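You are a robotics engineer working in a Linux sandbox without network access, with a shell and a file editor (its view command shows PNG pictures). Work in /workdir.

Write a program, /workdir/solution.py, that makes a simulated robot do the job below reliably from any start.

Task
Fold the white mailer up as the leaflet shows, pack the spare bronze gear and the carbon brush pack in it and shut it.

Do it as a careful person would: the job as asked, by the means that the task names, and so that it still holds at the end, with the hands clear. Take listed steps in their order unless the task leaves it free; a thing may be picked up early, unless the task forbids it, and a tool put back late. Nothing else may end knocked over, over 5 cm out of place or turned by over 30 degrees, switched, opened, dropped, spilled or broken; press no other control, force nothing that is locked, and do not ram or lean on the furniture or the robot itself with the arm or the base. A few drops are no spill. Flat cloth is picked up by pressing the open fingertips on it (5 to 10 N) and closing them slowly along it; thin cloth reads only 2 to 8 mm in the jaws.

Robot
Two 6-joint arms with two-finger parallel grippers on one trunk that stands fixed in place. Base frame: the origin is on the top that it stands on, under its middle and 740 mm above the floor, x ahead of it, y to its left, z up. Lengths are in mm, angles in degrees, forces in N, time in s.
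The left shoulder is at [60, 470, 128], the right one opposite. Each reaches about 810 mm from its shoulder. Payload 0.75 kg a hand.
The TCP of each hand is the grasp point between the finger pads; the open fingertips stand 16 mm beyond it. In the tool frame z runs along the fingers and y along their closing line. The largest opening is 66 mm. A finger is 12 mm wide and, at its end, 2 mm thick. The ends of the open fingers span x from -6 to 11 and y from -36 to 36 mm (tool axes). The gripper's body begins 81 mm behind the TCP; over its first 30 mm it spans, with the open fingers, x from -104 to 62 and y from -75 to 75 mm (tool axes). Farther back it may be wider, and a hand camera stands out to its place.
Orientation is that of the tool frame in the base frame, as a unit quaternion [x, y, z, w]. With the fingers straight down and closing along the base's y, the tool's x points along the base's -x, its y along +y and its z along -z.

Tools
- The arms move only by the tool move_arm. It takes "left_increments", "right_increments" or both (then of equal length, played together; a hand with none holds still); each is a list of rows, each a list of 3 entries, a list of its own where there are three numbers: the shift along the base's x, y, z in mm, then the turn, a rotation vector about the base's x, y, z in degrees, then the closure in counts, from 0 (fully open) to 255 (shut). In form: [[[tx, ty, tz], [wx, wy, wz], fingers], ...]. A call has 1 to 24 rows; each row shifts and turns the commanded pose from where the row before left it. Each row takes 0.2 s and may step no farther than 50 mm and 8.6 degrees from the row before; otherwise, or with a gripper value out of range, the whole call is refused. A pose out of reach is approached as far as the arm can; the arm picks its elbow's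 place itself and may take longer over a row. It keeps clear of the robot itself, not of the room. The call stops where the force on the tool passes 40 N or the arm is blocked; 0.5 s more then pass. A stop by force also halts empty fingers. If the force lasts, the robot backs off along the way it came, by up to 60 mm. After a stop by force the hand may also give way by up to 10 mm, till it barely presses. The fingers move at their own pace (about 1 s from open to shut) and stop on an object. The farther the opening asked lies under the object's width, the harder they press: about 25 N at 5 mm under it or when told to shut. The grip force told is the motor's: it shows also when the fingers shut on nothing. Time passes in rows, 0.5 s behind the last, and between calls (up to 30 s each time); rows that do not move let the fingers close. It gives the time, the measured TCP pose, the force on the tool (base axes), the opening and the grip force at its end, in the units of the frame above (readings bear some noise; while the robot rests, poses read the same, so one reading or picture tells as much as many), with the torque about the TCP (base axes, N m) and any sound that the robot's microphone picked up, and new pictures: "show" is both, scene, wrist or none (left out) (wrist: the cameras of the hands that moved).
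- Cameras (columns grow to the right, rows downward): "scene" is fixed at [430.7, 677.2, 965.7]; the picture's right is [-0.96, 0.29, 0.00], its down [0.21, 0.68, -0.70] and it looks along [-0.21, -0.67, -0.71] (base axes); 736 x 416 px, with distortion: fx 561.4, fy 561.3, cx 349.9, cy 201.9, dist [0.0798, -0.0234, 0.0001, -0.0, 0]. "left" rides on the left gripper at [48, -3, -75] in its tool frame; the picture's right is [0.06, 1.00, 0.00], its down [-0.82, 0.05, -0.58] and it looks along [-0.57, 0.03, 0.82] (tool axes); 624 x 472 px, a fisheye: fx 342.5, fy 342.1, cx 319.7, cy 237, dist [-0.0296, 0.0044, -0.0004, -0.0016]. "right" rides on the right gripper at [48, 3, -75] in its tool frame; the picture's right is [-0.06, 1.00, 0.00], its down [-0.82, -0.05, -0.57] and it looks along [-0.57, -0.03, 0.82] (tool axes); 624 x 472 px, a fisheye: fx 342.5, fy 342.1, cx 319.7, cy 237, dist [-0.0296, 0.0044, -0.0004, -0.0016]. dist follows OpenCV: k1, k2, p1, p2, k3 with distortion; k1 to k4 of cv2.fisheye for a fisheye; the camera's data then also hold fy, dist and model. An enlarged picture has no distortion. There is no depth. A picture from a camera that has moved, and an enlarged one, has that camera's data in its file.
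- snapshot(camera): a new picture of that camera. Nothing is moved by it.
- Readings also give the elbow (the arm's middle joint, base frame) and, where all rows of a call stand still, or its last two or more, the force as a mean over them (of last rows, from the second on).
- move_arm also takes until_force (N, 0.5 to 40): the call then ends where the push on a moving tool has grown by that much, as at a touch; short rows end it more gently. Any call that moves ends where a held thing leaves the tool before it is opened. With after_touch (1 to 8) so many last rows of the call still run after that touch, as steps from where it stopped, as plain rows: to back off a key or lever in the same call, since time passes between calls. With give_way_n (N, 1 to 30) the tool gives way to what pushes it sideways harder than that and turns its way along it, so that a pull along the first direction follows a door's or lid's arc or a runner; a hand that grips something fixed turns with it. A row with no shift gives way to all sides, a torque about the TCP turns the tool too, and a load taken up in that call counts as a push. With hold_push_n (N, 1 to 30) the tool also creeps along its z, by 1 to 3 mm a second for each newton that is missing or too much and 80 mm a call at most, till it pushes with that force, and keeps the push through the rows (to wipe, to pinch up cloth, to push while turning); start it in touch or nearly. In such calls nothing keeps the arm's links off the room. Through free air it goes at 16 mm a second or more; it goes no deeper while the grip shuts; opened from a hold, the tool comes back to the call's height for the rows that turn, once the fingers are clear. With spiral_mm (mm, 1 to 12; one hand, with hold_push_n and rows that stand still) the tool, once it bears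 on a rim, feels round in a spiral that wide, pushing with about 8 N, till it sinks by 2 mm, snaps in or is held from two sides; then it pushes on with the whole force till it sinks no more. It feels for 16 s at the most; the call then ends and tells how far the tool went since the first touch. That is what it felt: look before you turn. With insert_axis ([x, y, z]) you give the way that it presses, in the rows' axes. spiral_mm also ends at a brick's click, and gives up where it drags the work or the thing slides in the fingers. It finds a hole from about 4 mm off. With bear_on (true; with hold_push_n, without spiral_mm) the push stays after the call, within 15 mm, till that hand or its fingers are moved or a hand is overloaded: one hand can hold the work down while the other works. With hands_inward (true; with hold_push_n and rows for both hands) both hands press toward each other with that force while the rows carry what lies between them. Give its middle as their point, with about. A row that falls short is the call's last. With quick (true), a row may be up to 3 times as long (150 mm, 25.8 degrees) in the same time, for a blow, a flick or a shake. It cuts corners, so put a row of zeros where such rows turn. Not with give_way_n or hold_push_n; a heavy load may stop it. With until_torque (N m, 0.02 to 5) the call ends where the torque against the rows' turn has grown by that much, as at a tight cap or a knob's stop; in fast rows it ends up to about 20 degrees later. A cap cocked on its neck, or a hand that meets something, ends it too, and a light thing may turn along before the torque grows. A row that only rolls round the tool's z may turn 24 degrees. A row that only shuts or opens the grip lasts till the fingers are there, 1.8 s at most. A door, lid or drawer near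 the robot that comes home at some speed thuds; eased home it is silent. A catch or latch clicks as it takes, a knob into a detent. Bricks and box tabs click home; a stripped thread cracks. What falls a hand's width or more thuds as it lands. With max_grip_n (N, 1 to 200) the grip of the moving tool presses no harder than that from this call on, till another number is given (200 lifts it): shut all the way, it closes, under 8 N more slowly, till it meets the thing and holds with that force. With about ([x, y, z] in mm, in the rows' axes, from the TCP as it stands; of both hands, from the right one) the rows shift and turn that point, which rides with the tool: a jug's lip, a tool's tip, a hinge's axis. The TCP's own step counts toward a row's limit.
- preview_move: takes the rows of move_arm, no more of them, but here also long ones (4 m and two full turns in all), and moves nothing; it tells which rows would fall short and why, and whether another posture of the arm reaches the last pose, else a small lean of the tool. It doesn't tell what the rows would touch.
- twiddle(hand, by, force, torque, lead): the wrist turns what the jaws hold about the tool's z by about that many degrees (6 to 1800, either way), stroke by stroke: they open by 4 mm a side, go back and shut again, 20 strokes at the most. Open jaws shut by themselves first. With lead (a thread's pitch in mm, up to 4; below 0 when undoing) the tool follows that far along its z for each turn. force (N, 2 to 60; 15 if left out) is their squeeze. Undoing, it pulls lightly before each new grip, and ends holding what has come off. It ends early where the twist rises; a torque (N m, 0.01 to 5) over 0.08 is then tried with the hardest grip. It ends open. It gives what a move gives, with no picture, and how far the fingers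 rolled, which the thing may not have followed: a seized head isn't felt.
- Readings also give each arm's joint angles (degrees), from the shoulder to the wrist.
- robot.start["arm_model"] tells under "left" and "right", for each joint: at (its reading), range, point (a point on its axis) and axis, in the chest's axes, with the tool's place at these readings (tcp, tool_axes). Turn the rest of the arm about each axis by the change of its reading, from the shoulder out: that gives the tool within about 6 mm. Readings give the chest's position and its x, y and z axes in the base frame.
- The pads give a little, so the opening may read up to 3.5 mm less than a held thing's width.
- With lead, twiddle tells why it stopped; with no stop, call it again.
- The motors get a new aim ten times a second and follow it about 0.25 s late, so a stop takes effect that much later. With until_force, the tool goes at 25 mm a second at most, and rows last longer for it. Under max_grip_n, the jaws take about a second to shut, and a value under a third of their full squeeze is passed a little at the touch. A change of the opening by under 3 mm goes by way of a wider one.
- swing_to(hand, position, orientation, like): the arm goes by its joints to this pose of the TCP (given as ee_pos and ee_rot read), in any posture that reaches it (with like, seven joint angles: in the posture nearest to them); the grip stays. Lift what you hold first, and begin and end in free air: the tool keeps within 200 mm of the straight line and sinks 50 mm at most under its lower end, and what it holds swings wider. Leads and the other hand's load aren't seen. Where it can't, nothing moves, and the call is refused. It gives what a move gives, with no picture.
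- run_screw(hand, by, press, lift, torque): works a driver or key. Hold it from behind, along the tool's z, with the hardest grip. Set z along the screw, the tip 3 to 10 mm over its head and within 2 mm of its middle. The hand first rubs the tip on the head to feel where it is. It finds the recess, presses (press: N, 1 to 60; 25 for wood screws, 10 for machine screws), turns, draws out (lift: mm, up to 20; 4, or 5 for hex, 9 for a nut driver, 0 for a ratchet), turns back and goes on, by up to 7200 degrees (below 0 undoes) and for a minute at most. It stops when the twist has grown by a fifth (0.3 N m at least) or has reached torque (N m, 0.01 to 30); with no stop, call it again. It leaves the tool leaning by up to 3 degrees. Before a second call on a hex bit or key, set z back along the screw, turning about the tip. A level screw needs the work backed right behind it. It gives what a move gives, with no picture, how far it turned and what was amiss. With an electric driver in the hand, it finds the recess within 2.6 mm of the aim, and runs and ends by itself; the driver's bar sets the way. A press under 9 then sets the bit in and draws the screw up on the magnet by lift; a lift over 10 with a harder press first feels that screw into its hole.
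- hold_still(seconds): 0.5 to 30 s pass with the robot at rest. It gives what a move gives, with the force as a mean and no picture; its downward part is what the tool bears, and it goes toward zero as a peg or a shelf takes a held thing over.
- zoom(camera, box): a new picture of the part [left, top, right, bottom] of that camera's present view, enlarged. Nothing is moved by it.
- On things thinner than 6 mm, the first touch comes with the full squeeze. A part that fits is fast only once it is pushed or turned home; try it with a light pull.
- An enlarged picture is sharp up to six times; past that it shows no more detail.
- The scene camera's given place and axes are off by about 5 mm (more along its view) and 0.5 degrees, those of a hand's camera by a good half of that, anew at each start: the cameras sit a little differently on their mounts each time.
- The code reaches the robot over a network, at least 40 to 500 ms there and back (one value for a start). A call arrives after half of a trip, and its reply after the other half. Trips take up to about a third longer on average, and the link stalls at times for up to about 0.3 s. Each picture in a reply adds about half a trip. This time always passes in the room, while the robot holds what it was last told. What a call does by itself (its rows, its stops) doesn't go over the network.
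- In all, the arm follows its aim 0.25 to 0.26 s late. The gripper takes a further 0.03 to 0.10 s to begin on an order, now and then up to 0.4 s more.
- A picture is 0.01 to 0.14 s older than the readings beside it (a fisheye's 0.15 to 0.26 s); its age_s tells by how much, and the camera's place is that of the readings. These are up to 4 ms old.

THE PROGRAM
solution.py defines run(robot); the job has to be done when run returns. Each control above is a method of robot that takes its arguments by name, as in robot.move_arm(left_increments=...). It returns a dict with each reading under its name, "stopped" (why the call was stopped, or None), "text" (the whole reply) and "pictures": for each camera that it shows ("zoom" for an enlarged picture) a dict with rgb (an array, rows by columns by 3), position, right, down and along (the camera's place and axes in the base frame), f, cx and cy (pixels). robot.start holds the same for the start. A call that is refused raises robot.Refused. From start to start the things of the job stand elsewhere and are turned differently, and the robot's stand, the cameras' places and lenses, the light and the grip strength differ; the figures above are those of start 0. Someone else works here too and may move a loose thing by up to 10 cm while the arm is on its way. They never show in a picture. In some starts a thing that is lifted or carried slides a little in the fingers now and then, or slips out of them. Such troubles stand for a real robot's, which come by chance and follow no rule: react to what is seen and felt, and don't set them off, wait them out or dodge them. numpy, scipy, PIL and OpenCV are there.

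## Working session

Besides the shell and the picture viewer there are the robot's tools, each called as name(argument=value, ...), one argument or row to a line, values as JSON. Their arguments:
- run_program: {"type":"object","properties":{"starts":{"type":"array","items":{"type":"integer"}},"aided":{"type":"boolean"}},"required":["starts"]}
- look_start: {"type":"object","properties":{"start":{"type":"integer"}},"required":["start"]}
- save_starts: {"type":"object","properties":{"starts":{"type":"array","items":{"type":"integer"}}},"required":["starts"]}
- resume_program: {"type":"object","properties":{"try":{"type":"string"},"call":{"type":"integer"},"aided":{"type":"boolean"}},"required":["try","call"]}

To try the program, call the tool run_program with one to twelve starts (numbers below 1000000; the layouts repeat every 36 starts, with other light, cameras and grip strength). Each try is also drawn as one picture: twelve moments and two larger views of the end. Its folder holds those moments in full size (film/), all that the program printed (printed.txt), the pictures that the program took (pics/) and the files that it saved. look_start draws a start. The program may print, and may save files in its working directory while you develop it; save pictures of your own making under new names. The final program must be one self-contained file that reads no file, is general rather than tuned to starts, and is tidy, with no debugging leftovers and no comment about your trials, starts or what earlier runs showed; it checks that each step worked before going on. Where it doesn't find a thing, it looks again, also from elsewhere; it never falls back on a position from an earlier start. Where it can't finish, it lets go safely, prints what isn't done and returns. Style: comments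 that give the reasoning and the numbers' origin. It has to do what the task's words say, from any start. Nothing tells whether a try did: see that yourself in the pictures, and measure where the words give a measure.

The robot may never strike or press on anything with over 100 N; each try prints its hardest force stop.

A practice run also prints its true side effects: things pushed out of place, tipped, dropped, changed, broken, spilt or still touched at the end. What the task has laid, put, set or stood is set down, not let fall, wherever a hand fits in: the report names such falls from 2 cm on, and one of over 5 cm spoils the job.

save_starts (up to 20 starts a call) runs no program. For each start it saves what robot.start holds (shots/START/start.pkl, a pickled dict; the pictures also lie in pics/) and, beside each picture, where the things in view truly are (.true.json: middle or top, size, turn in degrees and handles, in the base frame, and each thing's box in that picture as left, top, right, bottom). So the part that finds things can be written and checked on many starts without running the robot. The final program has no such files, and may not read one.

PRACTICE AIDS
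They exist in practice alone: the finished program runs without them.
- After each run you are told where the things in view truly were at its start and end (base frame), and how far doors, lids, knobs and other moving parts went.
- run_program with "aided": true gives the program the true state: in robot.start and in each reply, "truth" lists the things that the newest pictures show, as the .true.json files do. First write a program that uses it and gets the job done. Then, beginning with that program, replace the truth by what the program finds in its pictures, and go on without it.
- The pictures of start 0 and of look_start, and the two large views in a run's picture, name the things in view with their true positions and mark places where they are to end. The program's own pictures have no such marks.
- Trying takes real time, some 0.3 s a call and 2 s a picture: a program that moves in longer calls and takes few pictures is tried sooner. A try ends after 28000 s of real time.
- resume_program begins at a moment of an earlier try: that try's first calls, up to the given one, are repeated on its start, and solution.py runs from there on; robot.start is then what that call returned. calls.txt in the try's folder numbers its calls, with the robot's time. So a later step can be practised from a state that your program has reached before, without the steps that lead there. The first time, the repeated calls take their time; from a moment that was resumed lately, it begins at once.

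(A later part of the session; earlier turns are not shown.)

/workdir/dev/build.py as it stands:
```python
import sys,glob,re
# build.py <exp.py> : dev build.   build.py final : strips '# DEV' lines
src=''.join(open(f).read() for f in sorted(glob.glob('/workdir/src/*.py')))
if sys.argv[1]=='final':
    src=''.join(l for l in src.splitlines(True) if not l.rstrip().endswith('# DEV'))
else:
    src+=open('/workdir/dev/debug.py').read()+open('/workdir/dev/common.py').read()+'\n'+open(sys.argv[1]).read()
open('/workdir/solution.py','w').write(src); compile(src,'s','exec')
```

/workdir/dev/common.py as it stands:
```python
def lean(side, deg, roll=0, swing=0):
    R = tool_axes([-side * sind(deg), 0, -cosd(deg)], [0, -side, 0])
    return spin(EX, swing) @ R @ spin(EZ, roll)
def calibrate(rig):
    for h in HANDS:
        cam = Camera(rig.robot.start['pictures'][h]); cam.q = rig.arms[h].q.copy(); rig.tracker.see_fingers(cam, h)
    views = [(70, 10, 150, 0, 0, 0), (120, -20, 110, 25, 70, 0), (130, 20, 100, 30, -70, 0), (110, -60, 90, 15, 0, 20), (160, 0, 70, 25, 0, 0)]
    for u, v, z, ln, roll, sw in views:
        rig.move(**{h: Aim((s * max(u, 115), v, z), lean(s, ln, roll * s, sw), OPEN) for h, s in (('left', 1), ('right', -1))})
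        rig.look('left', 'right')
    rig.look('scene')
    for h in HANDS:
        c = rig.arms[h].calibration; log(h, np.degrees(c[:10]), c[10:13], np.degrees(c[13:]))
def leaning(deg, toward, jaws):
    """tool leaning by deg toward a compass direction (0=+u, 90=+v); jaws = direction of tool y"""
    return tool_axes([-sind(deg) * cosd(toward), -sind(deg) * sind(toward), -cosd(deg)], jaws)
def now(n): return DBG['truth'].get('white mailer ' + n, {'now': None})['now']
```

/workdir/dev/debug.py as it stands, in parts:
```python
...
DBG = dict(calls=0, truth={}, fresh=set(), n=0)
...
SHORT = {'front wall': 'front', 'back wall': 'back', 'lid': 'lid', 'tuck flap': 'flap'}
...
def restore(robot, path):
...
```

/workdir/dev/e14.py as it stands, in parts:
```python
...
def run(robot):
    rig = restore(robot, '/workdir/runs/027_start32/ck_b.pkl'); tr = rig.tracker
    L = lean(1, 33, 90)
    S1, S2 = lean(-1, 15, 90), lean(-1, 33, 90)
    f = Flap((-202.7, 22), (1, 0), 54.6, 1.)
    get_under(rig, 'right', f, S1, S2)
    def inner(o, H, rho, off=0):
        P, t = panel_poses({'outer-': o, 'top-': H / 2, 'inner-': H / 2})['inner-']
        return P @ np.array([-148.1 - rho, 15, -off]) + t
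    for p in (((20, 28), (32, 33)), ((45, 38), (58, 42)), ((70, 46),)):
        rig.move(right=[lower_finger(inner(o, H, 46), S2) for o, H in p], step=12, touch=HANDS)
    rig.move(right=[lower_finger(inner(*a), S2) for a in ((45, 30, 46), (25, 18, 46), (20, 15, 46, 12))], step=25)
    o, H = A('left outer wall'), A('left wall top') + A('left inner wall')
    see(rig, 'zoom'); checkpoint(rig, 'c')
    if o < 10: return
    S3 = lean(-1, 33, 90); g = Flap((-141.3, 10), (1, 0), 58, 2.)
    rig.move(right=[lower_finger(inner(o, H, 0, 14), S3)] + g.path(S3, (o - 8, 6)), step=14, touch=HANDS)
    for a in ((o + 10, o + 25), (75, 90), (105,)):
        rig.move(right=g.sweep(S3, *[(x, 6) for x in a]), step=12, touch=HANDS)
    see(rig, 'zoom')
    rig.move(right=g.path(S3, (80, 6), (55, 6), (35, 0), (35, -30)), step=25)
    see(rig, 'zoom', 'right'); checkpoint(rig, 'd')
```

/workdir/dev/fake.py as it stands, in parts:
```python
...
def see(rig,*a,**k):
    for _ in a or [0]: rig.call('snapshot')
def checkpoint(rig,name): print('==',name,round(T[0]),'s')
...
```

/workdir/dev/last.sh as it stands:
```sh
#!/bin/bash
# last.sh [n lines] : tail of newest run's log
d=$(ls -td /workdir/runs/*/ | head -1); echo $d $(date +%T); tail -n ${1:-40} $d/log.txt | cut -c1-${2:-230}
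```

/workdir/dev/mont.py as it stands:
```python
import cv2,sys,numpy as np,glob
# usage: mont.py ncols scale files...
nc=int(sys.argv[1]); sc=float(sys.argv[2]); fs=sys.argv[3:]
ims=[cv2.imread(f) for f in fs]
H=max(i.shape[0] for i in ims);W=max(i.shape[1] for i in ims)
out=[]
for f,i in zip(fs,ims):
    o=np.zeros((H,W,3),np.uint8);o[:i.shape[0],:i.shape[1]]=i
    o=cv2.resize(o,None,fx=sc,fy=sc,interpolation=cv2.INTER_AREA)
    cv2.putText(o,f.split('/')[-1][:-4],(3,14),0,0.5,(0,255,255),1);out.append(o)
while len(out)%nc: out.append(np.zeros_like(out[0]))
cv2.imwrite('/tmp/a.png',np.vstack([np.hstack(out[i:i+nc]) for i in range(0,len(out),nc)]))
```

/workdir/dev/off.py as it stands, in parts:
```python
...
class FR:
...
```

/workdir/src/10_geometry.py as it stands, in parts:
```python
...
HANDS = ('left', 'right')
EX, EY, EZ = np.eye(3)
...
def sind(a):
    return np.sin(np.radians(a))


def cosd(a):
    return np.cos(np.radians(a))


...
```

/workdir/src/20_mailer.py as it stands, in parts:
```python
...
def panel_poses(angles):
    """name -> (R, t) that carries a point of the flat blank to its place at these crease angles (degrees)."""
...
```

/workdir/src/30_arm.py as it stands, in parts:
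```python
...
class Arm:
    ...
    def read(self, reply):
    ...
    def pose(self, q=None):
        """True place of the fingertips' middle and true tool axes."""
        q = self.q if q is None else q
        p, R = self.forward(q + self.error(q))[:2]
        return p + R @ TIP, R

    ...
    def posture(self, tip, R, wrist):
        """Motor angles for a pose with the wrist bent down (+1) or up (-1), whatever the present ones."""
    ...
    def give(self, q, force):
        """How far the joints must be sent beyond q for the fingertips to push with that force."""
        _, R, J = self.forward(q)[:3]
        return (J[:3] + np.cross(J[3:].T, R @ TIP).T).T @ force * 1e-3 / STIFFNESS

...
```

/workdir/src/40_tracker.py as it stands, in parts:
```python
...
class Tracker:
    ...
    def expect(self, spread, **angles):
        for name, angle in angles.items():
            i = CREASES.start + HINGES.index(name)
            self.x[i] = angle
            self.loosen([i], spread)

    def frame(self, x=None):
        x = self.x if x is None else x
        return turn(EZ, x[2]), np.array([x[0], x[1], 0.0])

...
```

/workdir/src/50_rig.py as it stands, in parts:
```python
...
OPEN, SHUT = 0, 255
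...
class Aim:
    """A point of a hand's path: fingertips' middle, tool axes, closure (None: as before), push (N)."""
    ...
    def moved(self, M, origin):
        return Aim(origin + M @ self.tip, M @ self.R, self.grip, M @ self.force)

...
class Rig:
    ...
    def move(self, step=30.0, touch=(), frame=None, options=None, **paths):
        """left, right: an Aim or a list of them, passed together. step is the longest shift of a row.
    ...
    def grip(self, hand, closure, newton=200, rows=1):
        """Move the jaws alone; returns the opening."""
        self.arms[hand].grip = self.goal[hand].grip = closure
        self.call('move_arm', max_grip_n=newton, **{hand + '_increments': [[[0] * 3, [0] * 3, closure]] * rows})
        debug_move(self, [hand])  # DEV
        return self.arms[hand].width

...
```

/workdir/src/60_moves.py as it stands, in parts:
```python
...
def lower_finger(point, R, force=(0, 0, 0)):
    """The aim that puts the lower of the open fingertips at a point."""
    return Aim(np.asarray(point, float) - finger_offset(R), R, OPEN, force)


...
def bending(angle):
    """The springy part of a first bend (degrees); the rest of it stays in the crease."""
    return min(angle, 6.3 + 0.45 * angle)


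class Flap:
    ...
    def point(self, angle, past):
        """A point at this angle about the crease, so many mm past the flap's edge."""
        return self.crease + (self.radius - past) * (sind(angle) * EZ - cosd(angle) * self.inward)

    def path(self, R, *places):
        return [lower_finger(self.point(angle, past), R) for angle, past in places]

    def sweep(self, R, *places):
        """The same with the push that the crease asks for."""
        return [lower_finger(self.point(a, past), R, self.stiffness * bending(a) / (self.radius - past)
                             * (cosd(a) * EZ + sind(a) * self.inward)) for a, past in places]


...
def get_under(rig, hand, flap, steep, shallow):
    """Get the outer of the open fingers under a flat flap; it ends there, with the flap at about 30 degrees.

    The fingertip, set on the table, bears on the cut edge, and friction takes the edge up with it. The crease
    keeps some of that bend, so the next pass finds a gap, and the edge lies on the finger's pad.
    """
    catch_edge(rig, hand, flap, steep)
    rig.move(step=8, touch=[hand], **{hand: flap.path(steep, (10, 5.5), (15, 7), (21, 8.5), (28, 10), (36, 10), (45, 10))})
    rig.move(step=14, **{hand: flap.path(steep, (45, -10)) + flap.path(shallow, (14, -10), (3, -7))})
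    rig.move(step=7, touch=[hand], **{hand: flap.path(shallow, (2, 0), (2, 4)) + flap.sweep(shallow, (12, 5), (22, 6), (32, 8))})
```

resume_program(
  try="027_start32",
  call=41,
  aided=true,
)

```text
start 32: the program ran to its end; ended at 79 s after 13 calls; force stops 0; side effects: spares box is still touched; picture: runs/032_start32/film.png
truly, at the start (base frame, mm): white mailer middle [247.0, 25.0, 2.0], turned 93.0 degrees; spare bronze gear middle [277.0, -340.0, 8.0], turned -72.0 degrees; white mailer inside top [243.0, 25.0, 3.0], turned 93.0 degrees; carbon brush pack middle [60.0, -215.0, 9.0], turned 138.0 degrees; white mailer front wall middle [325.0, 29.0, 2.0], turned to 0.0 degrees (shut 90.0, open 0.0); white mailer left front ear middle [329.0, -72.0, 2.0], turned to -0.0 degrees (shut 90.0, open 0.0); white mailer left outer wall middle [253.0, -87.0, 2.0], turned to -0.0 degrees (shut 90.0, open 0.0); white mailer left wall top middle [254.0, -119.0, 2.0], turned to -0.0 degrees (shut 90.0, open 0.0); white mailer back wall middle [169.0, 22.0, 2.0], turned to -0.0 degrees (shut 90.0, open 0.0); white mailer left back ear middle [176.0, -79.0, 2.0], turned to 0.0 degrees (shut 90.0, open 0.0); white mailer left inner wall middle [256.0, -151.0, 2.0], turned to -0.0 degrees (shut 90.0, open 0.0); white mailer right front ear middle [319.0, 130.0, 2.0], turned to -0.0 degrees (shut 90.0, open 0.0); white mailer right outer wall middle [242.0, 138.0, 2.0], turned to -0.0 degrees (shut 90.0, open 0.0); white mailer right back ear middle [166.0, 123.0, 2.0], turned to 0.0 degrees (shut 90.0, open 0.0); white mailer right wall top middle [240.0, 170.0, 2.0], turned to -0.0 degrees (shut 90.0, open 0.0); white mailer lid middle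 [93.0, 18.0, 2.0], turned to -0.0 degrees (shut 90.0, open 0.0)
truly, at the end (base frame, mm): white mailer middle [247.0, 30.0, 2.0], turned 93.0 degrees; spare bronze gear middle [277.0, -340.0, 8.0], turned -72.0 degrees; white mailer inside top [243.0, 30.0, 3.0], turned 93.0 degrees; carbon brush pack middle [60.0, -215.0, 9.0], turned 138.0 degrees; white mailer right outer wall middle [241.0, 142.0, 2.0], turned to 0.1 degrees (shut 90.0, open 0.0); white mailer left inner wall middle [256.0, -146.0, 8.0], turned to 13.6 degrees (shut 90.0, open 0.0); white mailer right back ear middle [165.0, 127.0, 2.0], turned to 0.1 degrees (shut 90.0, open 0.0); white mailer left wall top middle [254.0, -115.0, 2.0], turned to -1.5 degrees (shut 90.0, open 0.0); white mailer right wall top middle [239.0, 174.0, 2.0], turned to -0.0 degrees (shut 90.0, open 0.0); white mailer right front ear middle [304.0, 134.0, 25.0], turned to -0.1 degrees (shut 90.0, open 0.0); white mailer left outer wall middle [253.0, -83.0, 2.0], turned to 0.4 degrees (shut 90.0, open 0.0); white mailer back wall middle [169.0, 26.0, 2.0], turned to 0.0 degrees (shut 90.0, open 0.0); white mailer front wall middle [310.0, 33.0, 26.0], turned to 59.3 degrees (shut 90.0, open 0.0); white mailer right inner wall middle [237.0, 206.0, 2.0], turned to -0.0 degrees (shut 90.0, open 0.0); white mailer left front ear middle [297.0, -54.0, 36.0], turned to 72.8 degrees (shut 90.0, open 0.0); white mailer left back ear middle [176.0, -75.0, 2.0], turned to 0.0 degrees (shut 90.0, open 0.0)
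truly, parts that move: white mailer front wall turns from 90 (shut) to 0 (open) degrees: 0 at the start, 0 to 59.3 on the way, 59.3 at the end; white mailer left front ear turns from 90 (shut) to 0 (open) degrees: -0 at the start, -0 to 72.8 on the way, 72.8 at the end; white mailer left outer wall turns from 90 (shut) to 0 (open) degrees: -0 at the start, -0.1 to 2 on the way, 0.4 at the end; white mailer left wall top turns from 90 (shut) to 0 (open) degrees: -0 at the start, -1.5 to 11.3 on the way, -1.5 at the end; white mailer back wall turns from 90 (shut) to 0 (open) degrees: -0 at the start, -0 to -0 on the way, 0 at the end; white mailer left back ear turns from 90 (shut) to 0 (open) degrees: 0 at the start, 0 to 0 on the way, 0 at the end; white mailer left inner wall turns from 90 (shut) to 0 (open) degrees: -0 at the start, -0 to 17 on the way, 13.6 at the end; white mailer right front ear turns from 90 (shut) to 0 (open) degrees: -0 at the start, -0.1 to -0 on the way, -0.1 at the end
```

```bash
cd /workdir; dev/last.sh 60 | cut -c1-170;  python3 dev/mont.py 2 1 runs/032_start32/pics/*zoom.png
```

```text
/workdir/runs/032_start32/ 12:28:47
#42 61s/4 R[-174.5   24.1   18.5] e[-0.6  2.1 -2.1] F[2 0 4] | M(243,27,2) y91 t0 front=59 fe-=73
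#43 match right 71/109 ok (248.7,30.3) y90.3 sd[1.3 1.3] front=59~1 fe-=73~5 | M(243,27,2) y91 t0 front=59 fe-=73
#44 63s/9 R[-173.    21.9    9.4] e[ 0.8 -0.1  2.4] F[-1 -1 13] | M(243,27,2) y91 t0 front=59 fe-=73
#45 64s/12 R[-172.4   21.3    8.9] e[-5.6 -0.7  0.6] F[-18   9  14] | M(243,27,2) y91 t0 front=59 fe-=73
#46 66s/17 R[-172.    20.7   13.6] e[-5.2 -1.3 -2.7] F[-4  0 -9] | M(244,28,2) y91 t0 front=59 fe-=73 o-=2
#47 68s/21 R[-164.3   16.5   35.6] e[-16.6  -5.5  -5.3] F[-20   4   0] | M(245,29,2) y92 t0 front=59 fe-=73 t-=11 i-=17
#48 70s/24 R[-181.9   22.9   22.9] e[0.  0.9 0.8] F[ 0 -2  5] | M(245,29,2) y92 t0 front=59 fe-=73 t-=-1 i-=2
#49 72s/30 R[-173.4   17.7   35.9] e[-13.4  -4.3  -7.6] F[-20   4  -4] | M(246,29,2) y93 t0 front=59 fe-=73 t-=4 i-=12
#50 74s/34 R[-129.    13.7   96.4] e[ 1.1 -1.3  0. ] F[-8  4 -1] | M(247,30,2) y93 t0 front=59 fe-=73 t-=-2 i-=14
#51 76s/37 R[-81.2  14.1 120.1] e[-0.  -0.9 -0.8] F[-8  5 -2] | M(247,30,2) y93 t0 front=59 fe-=73 t-=-2
#52 77s/40 R[-54.8  15.1 121.4] e[ 1.5  0.1 -1.4] F[-10   4  -2] | M(247,30,2) y93 t0 front=59 fe-=73 t-=-2
#53 79s/43 R[-160.    12.9   56.6] e[ 1.6 -2.1 -1.2] F[1 0 5] | M(247,30,2) y93 t0 front=59 fe-=73 t-=-2 i-=14
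#54 see zoom | M(247,30,2) y93 t0 front=59 fe-=73 t-=-2 i-=14
== checkpoint c call 54
```

```bash
cd /workdir; cat > /tmp/t.py <<'E'
exec(open('/workdir/dev/off.py').read())
rig=restore(FR(0),'/workdir/runs/027_start32/ck_b.pkl'); M,o=rig.tracker.frame(); a=rig.arms['right']
for R,p in ((lean(-1,15,90),(-202,22,5)),(lean(-1,33,90),(-202,22,5)),(lean(-1,12,0,15),(-42,-106,5))):
    aim=lower_finger(p,R).moved(M,o); q=a.posture(aim.tip,aim.R,1); p0=a.pose(q)[0]
    print(np.degrees(q)); print(np.array([M.T@(a.pose(q+a.give(q,M@e))[0]-p0) for e in np.eye(3)]).round(2).tolist())
E
cat dev/off.py; python3 /tmp/t.py
```

```text
# offline helpers: exec the library, load a checkpoint
import glob,os,pickle,sys
os.chdir('/tmp')
exec(''.join(open(f).read() for f in sorted(glob.glob('/workdir/src/*.py')))+open('/workdir/dev/debug.py').read()+open('/workdir/dev/common.py').read())
class FR:
    def __init__(s,n=32): s.start=pickle.load(open(f'/workdir/shots/{n}/start.pkl','rb'))
[ 57.6   7.2 123.6  12.4  38.4  45.5]
[[2.1, 0.79, 0.77], [0.83, 3.5, -0.38], [0.73, -0.4, 0.89]]
[ 49.8   1.9 135.6  52.8  27.9   1.7]
[[1.43, 0.84, 0.68], [0.92, 3.73, -0.43], [0.67, -0.44, 0.97]]
[ 53.2  42.   66.1  18.4  73.9 -43.1]
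[[3.29, 2.93, 0.82], [2.92, 6.25, 0.03], [0.75, 0.01, 1.56]]
```

```bash
cd /workdir; python3 - <<'E'
s=open('/workdir/src/60_moves.py').read()
s=s.replace('''    def sweep(self, R, *places):
        """The same with the push that the crease asks for."""
        return [lower_finger(self.point(a, past), R, self.stiffness * bending(a) / (self.radius - past)
                             * (cosd(a) * EZ + sind(a) * self.inward)) for a, past in places]
''','''    def sweep(self, R, *places, strut=0.0):
        """The same with the push that the crease asks for, and one of strut newtons toward the crease."""
        return [lower_finger(self.point(a, past), R, self.stiffness * bending(a) / (self.radius - past)
                             * (cosd(a) * EZ + sind(a) * self.inward)
                             + strut * (cosd(a) * self.inward - sind(a) * EZ)) for a, past in places]
''')
s=s.replace("flap.path(steep, (10, 5.5), (15, 7), (21, 8.5), (28, 10), (36, 10), (45, 10))})","flap.sweep(steep, (7, 0), strut=4) + flap.sweep(steep, *[(a, 0) for a in range(12, 62, 7)], strut=7)})")
s=s.replace("flap.path(steep, (45, -10)) + flap.path(shallow, (14, -10), (3, -7))","flap.path(steep, (50, -12)) + flap.path(shallow, (20, -14), (5, -9))")
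s=s.replace("flap.path(shallow, (2, 0), (2, 4)) + flap.sweep(shallow, (12, 5), (22, 6), (32, 8))","flap.path(shallow, (4, 0), (5, 7)) + flap.sweep(shallow, (14, 8), (24, 8), (32, 8))")
open('/workdir/src/60_moves.py','w').write(s)
E
sed -i 's/(1, 0), 54.6, 1.)/(1, 0), 57, 1.)/' dev/e14.py; python3 dev/build.py dev/e14.py
```

```text
(no output)
```

resume_program(
  try="027_start32",
  call=41,
  aided=true,
)

```text
start 32: the program ran to its end; ended at 88 s after 21 calls; force stops 0; side effects: spares box is still touched; picture: runs/033_start32/film.png
truly, at the start (base frame, mm): white mailer middle [247.0, 25.0, 2.0], turned 93.0 degrees; spare bronze gear middle [277.0, -340.0, 8.0], turned -72.0 degrees; white mailer inside top [243.0, 25.0, 3.0], turned 93.0 degrees; carbon brush pack middle [60.0, -215.0, 9.0], turned 138.0 degrees; white mailer front wall middle [325.0, 29.0, 2.0], turned to 0.0 degrees (shut 90.0, open 0.0); white mailer left front ear middle [329.0, -72.0, 2.0], turned to -0.0 degrees (shut 90.0, open 0.0); white mailer left outer wall middle [253.0, -87.0, 2.0], turned to -0.0 degrees (shut 90.0, open 0.0); white mailer left wall top middle [254.0, -119.0, 2.0], turned to -0.0 degrees (shut 90.0, open 0.0); white mailer back wall middle [169.0, 22.0, 2.0], turned to -0.0 degrees (shut 90.0, open 0.0); white mailer left back ear middle [176.0, -79.0, 2.0], turned to 0.0 degrees (shut 90.0, open 0.0); white mailer left inner wall middle [256.0, -151.0, 2.0], turned to -0.0 degrees (shut 90.0, open 0.0); white mailer right front ear middle [319.0, 130.0, 2.0], turned to -0.0 degrees (shut 90.0, open 0.0); white mailer right outer wall middle [242.0, 138.0, 2.0], turned to -0.0 degrees (shut 90.0, open 0.0); white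 mailer right back ear middle [166.0, 123.0, 2.0], turned to 0.0 degrees (shut 90.0, open 0.0); white mailer right wall top middle [240.0, 170.0, 2.0], turned to -0.0 degrees (shut 90.0, open 0.0); white mailer lid middle [93.0, 18.0, 2.0], turned to -0.0 degrees (shut 90.0, open 0.0)
truly, at the end (base frame, mm): white mailer middle [244.0, 28.0, 2.0], turned 91.0 degrees; spare bronze gear middle [277.0, -340.0, 8.0], turned -72.0 degrees; white mailer inside top [240.0, 28.0, 3.0], turned 91.0 degrees; carbon brush pack middle [60.0, -215.0, 9.0], turned 138.0 degrees; white mailer left inner wall middle [246.0, -101.0, 80.0], turned to 26.9 degrees (shut 90.0, open 0.0); white mailer left wall top middle [246.0, -94.0, 50.0], turned to 0.5 degrees (shut 90.0, open 0.0); white mailer right outer wall middle [241.0, 140.0, 2.0], turned to 0.1 degrees (shut 90.0, open 0.0); white mailer left outer wall middle [246.0, -74.0, 24.0], turned to 51.3 degrees (shut 90.0, open 0.0); white mailer right back ear middle [165.0, 128.0, 2.0], turned to 0.1 degrees (shut 90.0, open 0.0); white mailer right wall top middle [241.0, 173.0, 2.0], turned to -0.0 degrees (shut 90.0, open 0.0); white mailer right front ear middle [306.0, 130.0, 24.0], turned to -0.1 degrees (shut 90.0, open 0.0); white mailer left front ear middle [293.0, -57.0, 36.0], turned to 72.8 degrees (shut 90.0, open 0.0); white mailer back wall middle [165.0, 26.0, 2.0], turned to 0.0 degrees (shut 90.0, open 0.0); white mailer right inner wall middle [240.0, 204.0, 2.0], turned to -0.0 degrees (shut 90.0, open 0.0); white mailer front wall middle [309.0, 29.0, 25.0], turned to 55.1 degrees (shut 90.0, open 0.0); white mailer left back ear middle [169.0, -75.0, 2.0], turned to 0.0 degrees (shut 90.0, open 0.0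)
truly, parts that move: white mailer front wall turns from 90 (shut) to 0 (open) degrees: 0 at the start, 0 to 59.3 on the way, 55.1 at the end; white mailer left front ear turns from 90 (shut) to 0 (open) degrees: -0 at the start, -0 to 130 on the way, 72.8 at the end; white mailer left outer wall turns from 90 (shut) to 0 (open) degrees: -0 at the start, -0.1 to 106.8 on the way, 51.3 at the end; white mailer left wall top turns from 90 (shut) to 0 (open) degrees: -0 at the start, -2.5 to 9.9 on the way, 0.5 at the end; white mailer back wall turns from 90 (shut) to 0 (open) degrees: -0 at the start, -0 to -0 on the way, 0 at the end; white mailer left back ear turns from 90 (shut) to 0 (open) degrees: 0 at the start, 0 to 0 on the way, 0 at the end; white mailer left inner wall turns from 90 (shut) to 0 (open) degrees: -0 at the start, -0 to 62.1 on the way, 26.9 at the end; white mailer right front ear turns from 90 (shut) to 0 (open) degrees: -0 at the start, -0.1 to -0 on the way, -0.1 at the end
```

```bash
cd /workdir; dev/last.sh 60 | cut -c1-170;  python3 dev/mont.py 2 1 runs/033_start32/pics/*zoom.png
```

```text
/workdir/runs/033_start32/ 12:31:23
#42 61s/4 R[-174.5   24.1   18.5] e[-0.6  2.1 -2.1] F[2 0 4] | M(243,27,2) y91 t0 front=59 fe-=73
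#43 match right 72/109 ok (248.7,30.3) y90.3 sd[1.3 1.3] front=59~1 fe-=73~5 | M(243,27,2) y91 t0 front=59 fe-=73
#44 62s/9 R[-172.9   22.1    9.4] e[0.9 0.1 2.4] F[-1 -1 16] | M(243,27,2) y91 t0 front=59 fe-=73
#45 64s/11 R[-172.5   21.8    9. ] e[-5.7 -0.2  0.6] F[-16   8  12] | M(243,27,2) y91 t0 front=59 fe-=73
#46 66s/16 R[-172.    21.1   13.5] e[-5.2 -0.9 -2.9] F[-4  0 -9] | M(244,28,2) y91 t0 front=59 fe-=73 o-=2
#47 68s/21 R[-141.6   21.6   60.1] e[-0.2 -0.4  0.8] F[-13   6  10] | M(244,28,2) y91 t0 front=59 fe-=73 t-=1 i-=62
#48 71s/25 R[-184.2   22.2   25. ] e[-0.4  0.2  0.4] F[0 0 4] | M(244,28,2) y91 t0 front=59 fe-=73 i-=28
#49 73s/29 R[-158.7   22.3   46.4] e[0.9 0.3 1.6] F[ 1 -2 -8] | M(244,28,2) y91 t0 front=59 fe-=73 o-=4 t-=2 i-=32
#50 75s/32 R[-129.9   14.7   95.4] e[ 0.2 -0.3 -1. ] F[-9  5 -2] | M(244,28,2) y91 t0 front=59 fe-=73 o-=22 t-=8 i-=46
#51 77s/36 R[-81.6  15.  119.3] e[-0.4  0.  -1.6] F[-9  5 -2] | M(244,28,2) y91 t0 front=59 fe-=73 o-=48 t-=9 i-=52
#52 78s/39 R[-56.7  15.6 121.1] e[-0.4  0.6 -1.6] F[-9  5  0] | M(244,28,2) y91 t0 front=59 fe-=73 o-=61 t-=10 i-=54
#53 80s/43 R[-159.9   13.7   57. ] e[ 1.7 -1.3 -0.7] F[1 0 4] | M(244,28,2) y91 t0 front=59 fe-=73 o-=27 t-=1 i-=28
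#54 see zoom | M(244,28,2) y91 t0 front=59 fe-=73 o-=27 t-=1 i-=28
== checkpoint c call 54
#55 82s/47 R[-105.4    9.4   34.8] e[-0.5 -0.6  0.2] F[-8  4  2] | M(244,28,2) y91 t0 front=59 fe-=73 o-=27 t-=1 i-=28
#56 83s/50 R[-87.2   9.6  61.2] e[ 0.8 -0.4  2.5] F[-6  4 -3] | M(244,28,2) y91 t0 front=59 fe-=73 o-=55 t-=1 i-=28
#57 84s/53 R[-55.5   9.7  70.1] e[ 0.1 -0.3  0.1] F[-11   5   0] | M(244,28,2) y91 t0 front=59 fe-=94 o-=92 t-=1 i-=28
#58 86s/55 R[-42.8  10.   68.3] e[-0.6 -0.   0.1] F[-13   5   2] | M(244,28,2) y91 t0 front=56 fe-=130 o-=107 t-=-2 i-=25
#59 see zoom | M(244,28,2) y91 t0 front=56 fe-=130 o-=107 t-=-2 i-=25
#60 88s/60 R[-128.   10.   69.] e[-0.3 -0.   0.5] F[ 9 -7 -5] | M(244,28,2) y91 t0 front=55 fe-=73 o-=51 i-=27
#61 see zoom | M(244,28,2) y91 t0 front=55 fe-=73 o-=51 i-=27
#62 see right | M(244,28,2) y91 t0 front=55 fe-=73 o-=51 i-=27
== checkpoint d call 62
```

View /tmp/a.png

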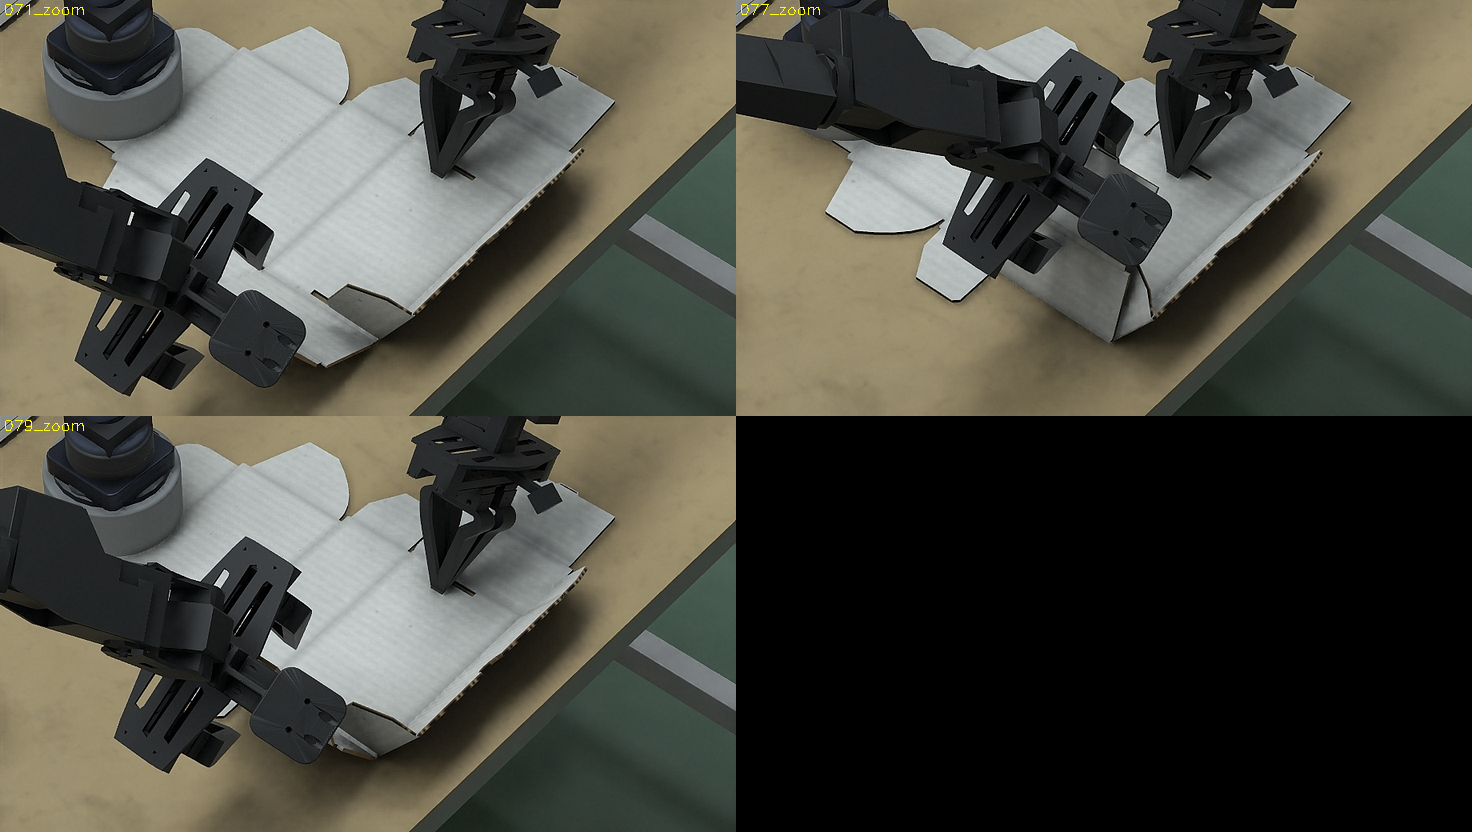

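```bash
cd /workdir
cat > dev/e15.py <<'E'
def A(n): return now(n) or 0
@guarded
def run(robot):
    rig = restore(robot, '/workdir/runs/033_start32/ck_d.pkl'); tr = rig.tracker
    def inner(o, t, i, rho=36, off=1, w=66, ln=8):
        P, T = panel_poses({'outer-': o, 'top-': t, 'inner-': i})['inner-']; R = lean(-1, ln, 90)
        y = R[:, 1] * np.sign(R[0, 1])
        return Aim(P @ np.array([-148.1 - rho, 0, -off]) + T - (w / 2 + 1) * y, R, 255 * (1 - w / 66))
    rig.move(right=[inner(51, 0, 27, off=30), inner(51, 0, 27, off=12)], step=25)
    for p in (((51, 0, 30), (62, 3, 40), (72, 8, 55)), ((80, 12, 75), (80, 20, 100))):
        rig.move(right=[inner(*a) for a in p], step=10, touch=HANDS)
    see(rig, 'zoom', w=120)
    rig.move(right=[inner(80, 30, 105, w=56, ln=5), inner(82, 40, 110, w=44, ln=2)], step=5, touch=HANDS)
    rig.move(right=[inner(85, 55, 110, w=30, ln=0), inner(88, 70, 100, w=20, ln=0)], step=4, touch=HANDS)
    see(rig, 'zoom', w=120)
    V = lean(-1, 0, 90)
    rig.move(right=Aim((-80, 0, 22), V), step=4, touch=HANDS); checkpoint(rig, 'a')
    rig.grip('right', SHUT); see(rig, 'zoom', w=120); checkpoint(rig, 'b')
    rig.grip('right', 150)
    rig.move(right=[Aim((-80, 0, 90), V), Aim((-140, -20, 110), lean(-1, 25, 90), OPEN)], step=25)
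    see(rig, 'zoom', 'right', w=120); checkpoint(rig, 'c')
E
python3 dev/build.py dev/e15.py; python3 dev/fake.py | head
```

```text
== a 12 s
== b 14 s
== c 18 s
time 18
```

resume_program(
  try="033_start32",
  call=62,
  aided=true,
)

```text
start 32: the program ran to its end; ended at 104 s after 14 calls; force stops 0; side effects: spares box is still touched; picture: runs/034_start32/film.png
truly, at the start (base frame, mm): white mailer middle [247.0, 25.0, 2.0], turned 93.0 degrees; spare bronze gear middle [277.0, -340.0, 8.0], turned -72.0 degrees; white mailer inside top [243.0, 25.0, 3.0], turned 93.0 degrees; carbon brush pack middle [60.0, -215.0, 9.0], turned 138.0 degrees; white mailer front wall middle [325.0, 29.0, 2.0], turned to 0.0 degrees (shut 90.0, open 0.0); white mailer left front ear middle [329.0, -72.0, 2.0], turned to -0.0 degrees (shut 90.0, open 0.0); white mailer left outer wall middle [253.0, -87.0, 2.0], turned to -0.0 degrees (shut 90.0, open 0.0); white mailer left wall top middle [254.0, -119.0, 2.0], turned to -0.0 degrees (shut 90.0, open 0.0); white mailer back wall middle [169.0, 22.0, 2.0], turned to -0.0 degrees (shut 90.0, open 0.0); white mailer left back ear middle [176.0, -79.0, 2.0], turned to 0.0 degrees (shut 90.0, open 0.0); white mailer left inner wall middle [256.0, -151.0, 2.0], turned to -0.0 degrees (shut 90.0, open 0.0); white mailer right front ear middle [319.0, 130.0, 2.0], turned to -0.0 degrees (shut 90.0, open 0.0); white mailer right outer wall middle [242.0, 138.0, 2.0], turned to -0.0 degrees (shut 90.0, open 0.0); white mailer right back ear middle [166.0, 123.0, 2.0], turned to 0.0 degrees (shut 90.0, open 0.0); white mailer right wall top middle [240.0, 170.0, 2.0], turned to -0.0 degrees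 (shut 90.0, open 0.0); white mailer lid middle [93.0, 18.0, 2.0], turned to -0.0 degrees (shut 90.0, open 0.0)
truly, at the end (base frame, mm): white mailer middle [244.0, 28.0, 2.0], turned 91.0 degrees; spare bronze gear middle [277.0, -340.0, 8.0], turned -72.0 degrees; white mailer inside top [240.0, 28.0, 3.0], turned 91.0 degrees; carbon brush pack middle [60.0, -215.0, 9.0], turned 138.0 degrees; white mailer right outer wall middle [241.0, 141.0, 2.0], turned to 0.1 degrees (shut 90.0, open 0.0); white mailer left inner wall middle [246.0, -106.0, 78.0], turned to 24.2 degrees (shut 90.0, open 0.0); white mailer right back ear middle [165.0, 128.0, 2.0], turned to 0.1 degrees (shut 90.0, open 0.0); white mailer right wall top middle [241.0, 173.0, 2.0], turned to -0.0 degrees (shut 90.0, open 0.0); white mailer left wall top middle [246.0, -94.0, 49.0], turned to -4.6 degrees (shut 90.0, open 0.0); white mailer right front ear middle [306.0, 130.0, 24.0], turned to -0.1 degrees (shut 90.0, open 0.0); white mailer back wall middle [165.0, 26.0, 2.0], turned to 0.0 degrees (shut 90.0, open 0.0); white mailer right inner wall middle [240.0, 204.0, 2.0], turned to -0.0 degrees (shut 90.0, open 0.0); white mailer front wall middle [309.0, 29.0, 25.0], turned to 55.2 degrees (shut 90.0, open 0.0); white mailer left front ear middle [293.0, -57.0, 36.0], turned to 72.8 degrees (shut 90.0, open 0.0); white mailer left outer wall middle [246.0, -74.0, 24.0], turned to 51.2 degrees (shut 90.0, open 0.0); white mailer right lid wing middle [87.0, 118.0, 2.0], turned to 0.0 degrees (shut 90.0, open 0.0)
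truly, parts that move: white mailer front wall turns from 90 (shut) to 0 (open) degrees: 0 at the start, 0 to 59.3 on the way, 55.2 at the end; white mailer left front ear turns from 90 (shut) to 0 (open) degrees: -0 at the start, -0 to 130 on the way, 72.8 at the end; white mailer left outer wall turns from 90 (shut) to 0 (open) degrees: -0 at the start, -0.1 to 106.8 on the way, 51.2 at the end; white mailer left wall top turns from 90 (shut) to 0 (open) degrees: -0 at the start, -19.1 to 9.9 on the way, -4.6 at the end; white mailer back wall turns from 90 (shut) to 0 (open) degrees: -0 at the start, -0 to -0 on the way, 0 at the end; white mailer left back ear turns from 90 (shut) to 0 (open) degrees: 0 at the start, 0 to 0.1 on the way, 0.1 at the end; white mailer left inner wall turns from 90 (shut) to 0 (open) degrees: -0 at the start, -0 to 62.1 on the way, 24.2 at the end; white mailer right front ear turns from 90 (shut) to 0 (open) degrees: -0 at the start, -0.1 to -0 on the way, -0.1 at the end
```

```bash
cd /workdir; dev/last.sh 60 | cut -c1-170;  python3 dev/mont.py 2 1 runs/034_start32/pics/*zoom.png
```

```text
/workdir/runs/034_start32/ 12:34:35
#63 89s/55 R[-178.5    0.7   78.8] e[-0.1  0.7 -0.7] F[-8  5 -2] | M(244,28,2) y91 t0 front=55 fe-=73 o-=38 t-=-1 i-=24
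#64 92s/58 R[-112.7   -0.1   86.4] e[-0.3 -0.1  0.6] F[-9  4 -2] | M(244,28,2) y91 t0 front=55 fe-=73 o-=44 i-=25
#65 93s/62 R[-90.7   0.7  51.4] e[0.5 0.7 0.8] F[ 2 -1  5] | M(244,28,2) y91 t0 front=55 fe-=73 o-=52 t-=2 i-=28
#66 see zoom | M(244,28,2) y91 t0 front=55 fe-=73 o-=52 t-=2 i-=28
#67 95s/66 R[-88.   -0.9  37.2] e[-1.4 -0.9  0.1] F[-12   4   1] w44.2 | M(244,28,2) y91 t0 front=55 fe-=73 o-=63 t-=1 i-=28
#68 96s/69 R[-78.6  -2.1  34.5] e[ 1.5 -2.1  7.2] F[-12   4   8] w21.1 | M(244,28,2) y91 t0 front=55 fe-=84 o-=82 i-=22
#69 see zoom | M(244,28,2) y91 t0 front=55 fe-=85 o-=82 t-=-1 i-=22
#70 98s/72 R[-78.   -2.5  34.5] e[ 2.  -2.5 12.5] F[ 1 -1 22] w21.8 | M(244,28,2) y91 t0 front=55 fe-=85 o-=83 t-=-3 i-=23
== checkpoint a call 70
#71 99s/74 R[-77.8  -2.7  35.8] e[ 2.2 -2.7 13.8] F[-5  1 24] w2.9 | M(244,28,2) y91 t0 front=55 fe-=100 o-=96 t-=-19 i-=13
#72 see zoom | M(244,28,2) y91 t0 front=55 fe-=100 o-=96 t-=-19 i-=13
== checkpoint b call 72
#73 101s/80 R[-81.6  -2.6  36.3] e[-1.6 -2.6 14.3] F[-3  1  0] w26.9 | M(244,28,2) y91 t0 front=55 fe-=82 o-=78 t-=-6 i-=21
#74 104s/84 R[-139.7  -20.6  111.7] e[ 0.3 -0.6  1.7] F[10 -7 -1] | M(244,28,2) y91 t0 front=55 fe-=73 o-=51 t-=-5 i-=24
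#75 see zoom | M(244,28,2) y91 t0 front=55 fe-=73 o-=51 t-=-5 i-=24
#76 see right | M(244,28,2) y91 t0 front=55 fe-=73 o-=51 t-=-5 i-=24
== checkpoint c call 76
```

View /tmp/a.png

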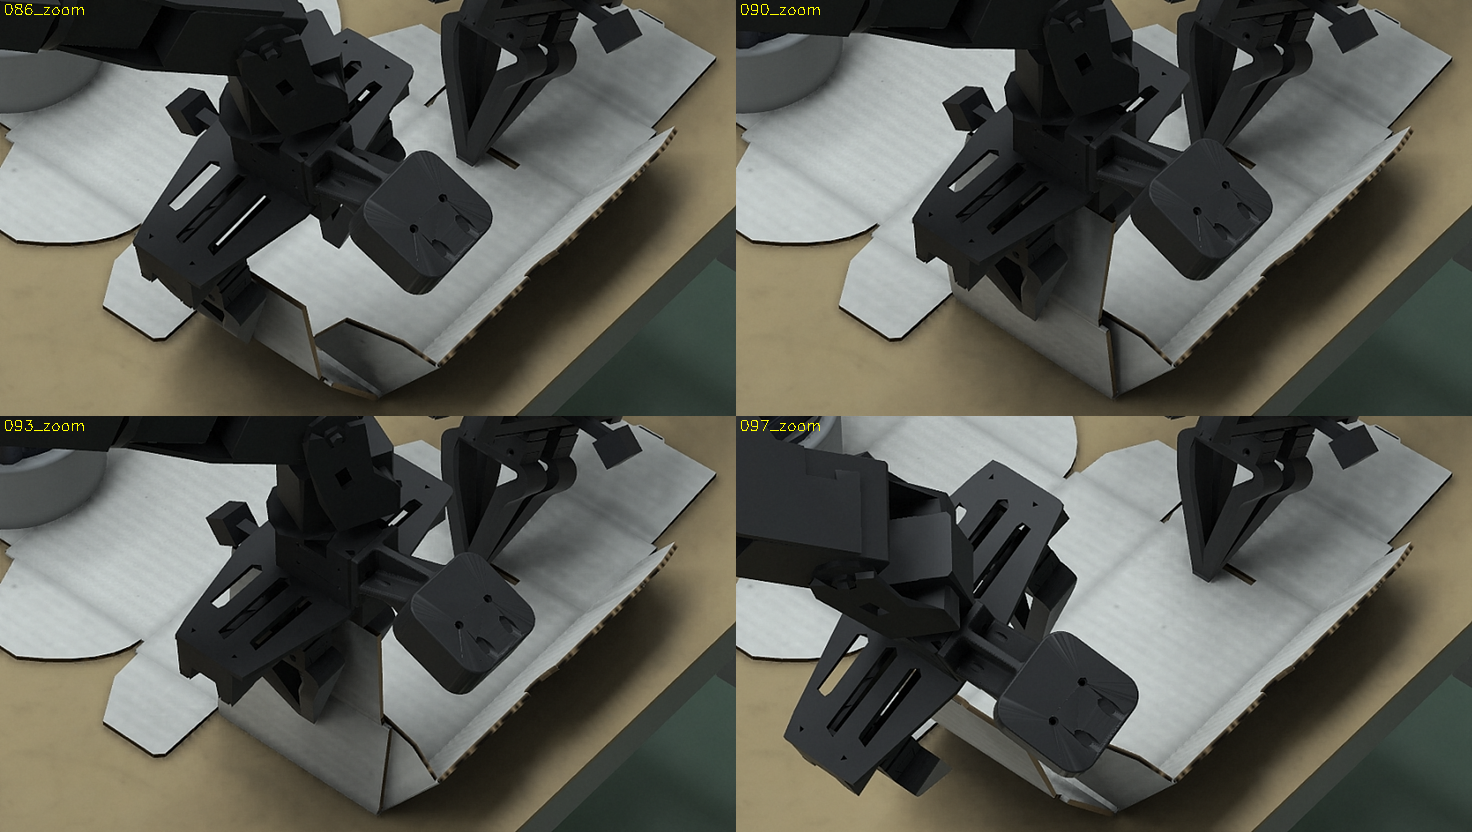

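```bash
cd /workdir; cat >> dev/common.py <<'E'
def A(n): return now(n) or 0
def sync(rig, spread=2):
    rig.tracker.expect(spread, **{SHORT[n[13:]]: t['now'] for n, t in DBG['truth'].items() if 'now' in t and n[13:] in SHORT})
E
python3 - <<'E'
s=open('/workdir/dev/e15.py').read()
s=s.replace("def A(n): return now(n) or 0\n","").replace("    rig.move(right=[inner(51, 0, 27, off=30), inner(51, 0, 27, off=12)], step=25)","    sync(rig); rig.move(right=[Aim((-135, 0, 125), lean(-1, 15, 90)), inner(51, 0, 27, rho=72, off=35), inner(51, 0, 27, off=22)], step=25)")
open('/workdir/dev/e15.py','w').write(s)
E
python3 dev/build.py dev/e15.py; FING=1 python3 dev/fake.py | head -3
```

```text
#63  l fp-floor -1, l fm-floor -1
#64  l fp-floor -1, l fm-floor -1, r fp-i- -1
#65  l fp-floor -1, l fm-floor -1, r fm-i- -1, r fm-t- 0
```

resume_program(
  try="033_start32",
  call=62,
  aided=true,
)

```text
start 32: the program ran to its end; ended at 105 s after 14 calls; force stops 0; side effects: spares box is still touched; picture: runs/035_start32/film.png
truly, at the start (base frame, mm): white mailer middle [247.0, 25.0, 2.0], turned 93.0 degrees; spare bronze gear middle [277.0, -340.0, 8.0], turned -72.0 degrees; white mailer inside top [243.0, 25.0, 3.0], turned 93.0 degrees; carbon brush pack middle [60.0, -215.0, 9.0], turned 138.0 degrees; white mailer front wall middle [325.0, 29.0, 2.0], turned to 0.0 degrees (shut 90.0, open 0.0); white mailer left front ear middle [329.0, -72.0, 2.0], turned to -0.0 degrees (shut 90.0, open 0.0); white mailer left outer wall middle [253.0, -87.0, 2.0], turned to -0.0 degrees (shut 90.0, open 0.0); white mailer left wall top middle [254.0, -119.0, 2.0], turned to -0.0 degrees (shut 90.0, open 0.0); white mailer back wall middle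 [169.0, 22.0, 2.0], turned to -0.0 degrees (shut 90.0, open 0.0); white mailer left back ear middle [176.0, -79.0, 2.0], turned to 0.0 degrees (shut 90.0, open 0.0); white mailer left inner wall middle [256.0, -151.0, 2.0], turned to -0.0 degrees (shut 90.0, open 0.0); white mailer right front ear middle [319.0, 130.0, 2.0], turned to -0.0 degrees (shut 90.0, open 0.0); white mailer right outer wall middle [242.0, 138.0, 2.0], turned to -0.0 degrees (shut 90.0, open 0.0); white mailer right back ear middle [166.0, 123.0, 2.0], turned to 0.0 degrees (shut 90.0, open 0.0); white mailer right wall top middle [240.0, 170.0, 2.0], turned to -0.0 degrees (shut 90.0, open 0.0); white mailer lid middle [93.0, 18.0, 2.0], turned to -0.0 degrees (shut 90.0, open 0.0)
truly, at the end (base frame, mm): white mailer middle [244.0, 28.0, 2.0], turned 91.0 degrees; spare bronze gear middle [277.0, -340.0, 8.0], turned -72.0 degrees; white mailer inside top [240.0, 28.0, 3.0], turned 91.0 degrees; carbon brush pack middle [60.0, -215.0, 9.0], turned 138.0 degrees; white mailer right outer wall middle [241.0, 140.0, 2.0], turned to 0.3 degrees (shut 90.0, open 0.0); white mailer right back ear middle [165.0, 128.0, 2.0], turned to 0.2 degrees (shut 90.0, open 0.0); white mailer right wall top middle [241.0, 173.0, 2.0], turned to -0.0 degrees (shut 90.0, open 0.0); white mailer left inner wall middle [245.0, -68.0, 69.0], turned to 71.3 degrees (shut 90.0, open 0.0); white mailer left wall top middle [246.0, -92.0, 51.0], turned to 25.2 degrees (shut 90.0, open 0.0); white mailer right front ear middle [306.0, 130.0, 25.0], turned to -0.1 degrees (shut 90.0, open 0.0); white mailer back wall middle [165.0, 26.0, 2.0], turned to 0.0 degrees (shut 90.0, open 0.0); white mailer right inner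 wall middle [240.0, 204.0, 2.0], turned to -0.0 degrees (shut 90.0, open 0.0); white mailer front wall middle [308.0, 29.0, 26.0], turned to 56.9 degrees (shut 90.0, open 0.0); white mailer left front ear middle [292.0, -57.0, 36.0], turned to 72.8 degrees (shut 90.0, open 0.0); white mailer left outer wall middle [246.0, -73.0, 25.0], turned to 52.1 degrees (shut 90.0, open 0.0); white mailer right lid wing middle [87.0, 118.0, 2.0], turned to 0.1 degrees (shut 90.0, open 0.0)
truly, parts that move: white mailer front wall turns from 90 (shut) to 0 (open) degrees: 0 at the start, 0 to 56.9 on the way, 56.9 at the end; white mailer left front ear turns from 90 (shut) to 0 (open) degrees: -0 at the start, -0 to 96.8 on the way, 72.8 at the end; white mailer left outer wall turns from 90 (shut) to 0 (open) degrees: -0 at the start, -0 to 94.2 on the way, 52.1 at the end; white mailer left wall top turns from 90 (shut) to 0 (open) degrees: -0 at the start, -0 to 50.4 on the way, 25.2 at the end; white mailer back wall turns from 90 (shut) to 0 (open) degrees: -0 at the start, -0 to -0 on the way, 0 at the end; white mailer left back ear turns from 90 (shut) to 0 (open) degrees: 0 at the start, 0 to 0 on the way, 0 at the end; white mailer left inner wall turns from 90 (shut) to 0 (open) degrees: -0 at the start, -0 to 126.8 on the way, 71.3 at the end; white mailer right front ear turns from 90 (shut) to 0 (open) degrees: -0 at the start, -0.1 to -0 on the way, -0.1 at the end
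```

```bash
cd /workdir; dev/last.sh 60 | cut -c1-170;  python3 dev/mont.py 2 1 runs/035_start32/pics/*zoom.png
```

```text
/workdir/runs/035_start32/ 12:36:21
#63 90s/5 R[-189.4    0.    76.3] e[-1.2  0.  -1.1] F[-2  1  3] | M(244,28,2) y91 t0 front=55 fe-=73 o-=51 i-=27
#64 93s/11 R[-112.5    0.1   87.7] e[-0.1  0.1  1.9] F[-10   5  -1] | M(244,28,2) y91 t0 front=55 fe-=84 o-=82 t-=4 i-=35
#65 94s/15 R[-88.5  -0.2  53.8] e[ 2.7 -0.2  3.2] F[ 1 -2  7] | M(244,28,2) y91 t0 front=55 fe-=97 o-=94 t-=14 i-=97
#66 see zoom | M(244,28,2) y91 t0 front=55 fe-=97 o-=94 t-=14 i-=97
#67 96s/19 R[-81.    1.8  43.6] e[5.6 1.8 6.5] F[-6  5  4] w44.5 | M(244,28,2) y91 t0 front=55 fe-=88 o-=88 t-=11 i-=125
#68 97s/22 R[-73.2   2.4  37. ] e[6.9 2.4 9.7] F[-6  4  9] w20.8 | M(244,28,2) y91 t0 front=56 fe-=90 o-=90 t-=26 i-=127
#69 see zoom | M(244,28,2) y91 t0 front=56 fe-=90 o-=90 t-=27 i-=126
#70 98s/25 R[-73.4   2.3  29.7] e[6.6 2.3 7.7] F[ 3 -2 12] w20.5 | M(244,28,2) y91 t0 front=56 fe-=89 o-=90 t-=34 i-=125
== checkpoint a call 70
#71 100s/29 R[-77.8   2.3  25.9] e[2.2 2.3 3.9] F[-2  2 10] w10.6 | M(244,28,2) y91 t0 front=56 fe-=90 o-=90 t-=50 i-=125
#72 see zoom | M(244,28,2) y91 t0 front=56 fe-=90 o-=90 t-=50 i-=125
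== checkpoint b call 72
#73 102s/34 R[-76.8   2.9  26.1] e[3.2 2.9 4.1] F[-2  2 -1] w27.2 | M(244,28,2) y91 t0 front=57 fe-=89 o-=89 t-=42 i-=119
#74 104s/38 R[-138.7  -20.1  112.4] e[ 1.3 -0.1  2.4] F[ 9 -7  0] | M(244,28,2) y91 t0 front=57 fe-=73 o-=52 t-=25 i-=71
#75 see zoom | M(244,28,2) y91 t0 front=57 fe-=73 o-=52 t-=25 i-=71
#76 see right | M(244,28,2) y91 t0 front=57 fe-=73 o-=52 t-=25 i-=71
== checkpoint c call 76
```

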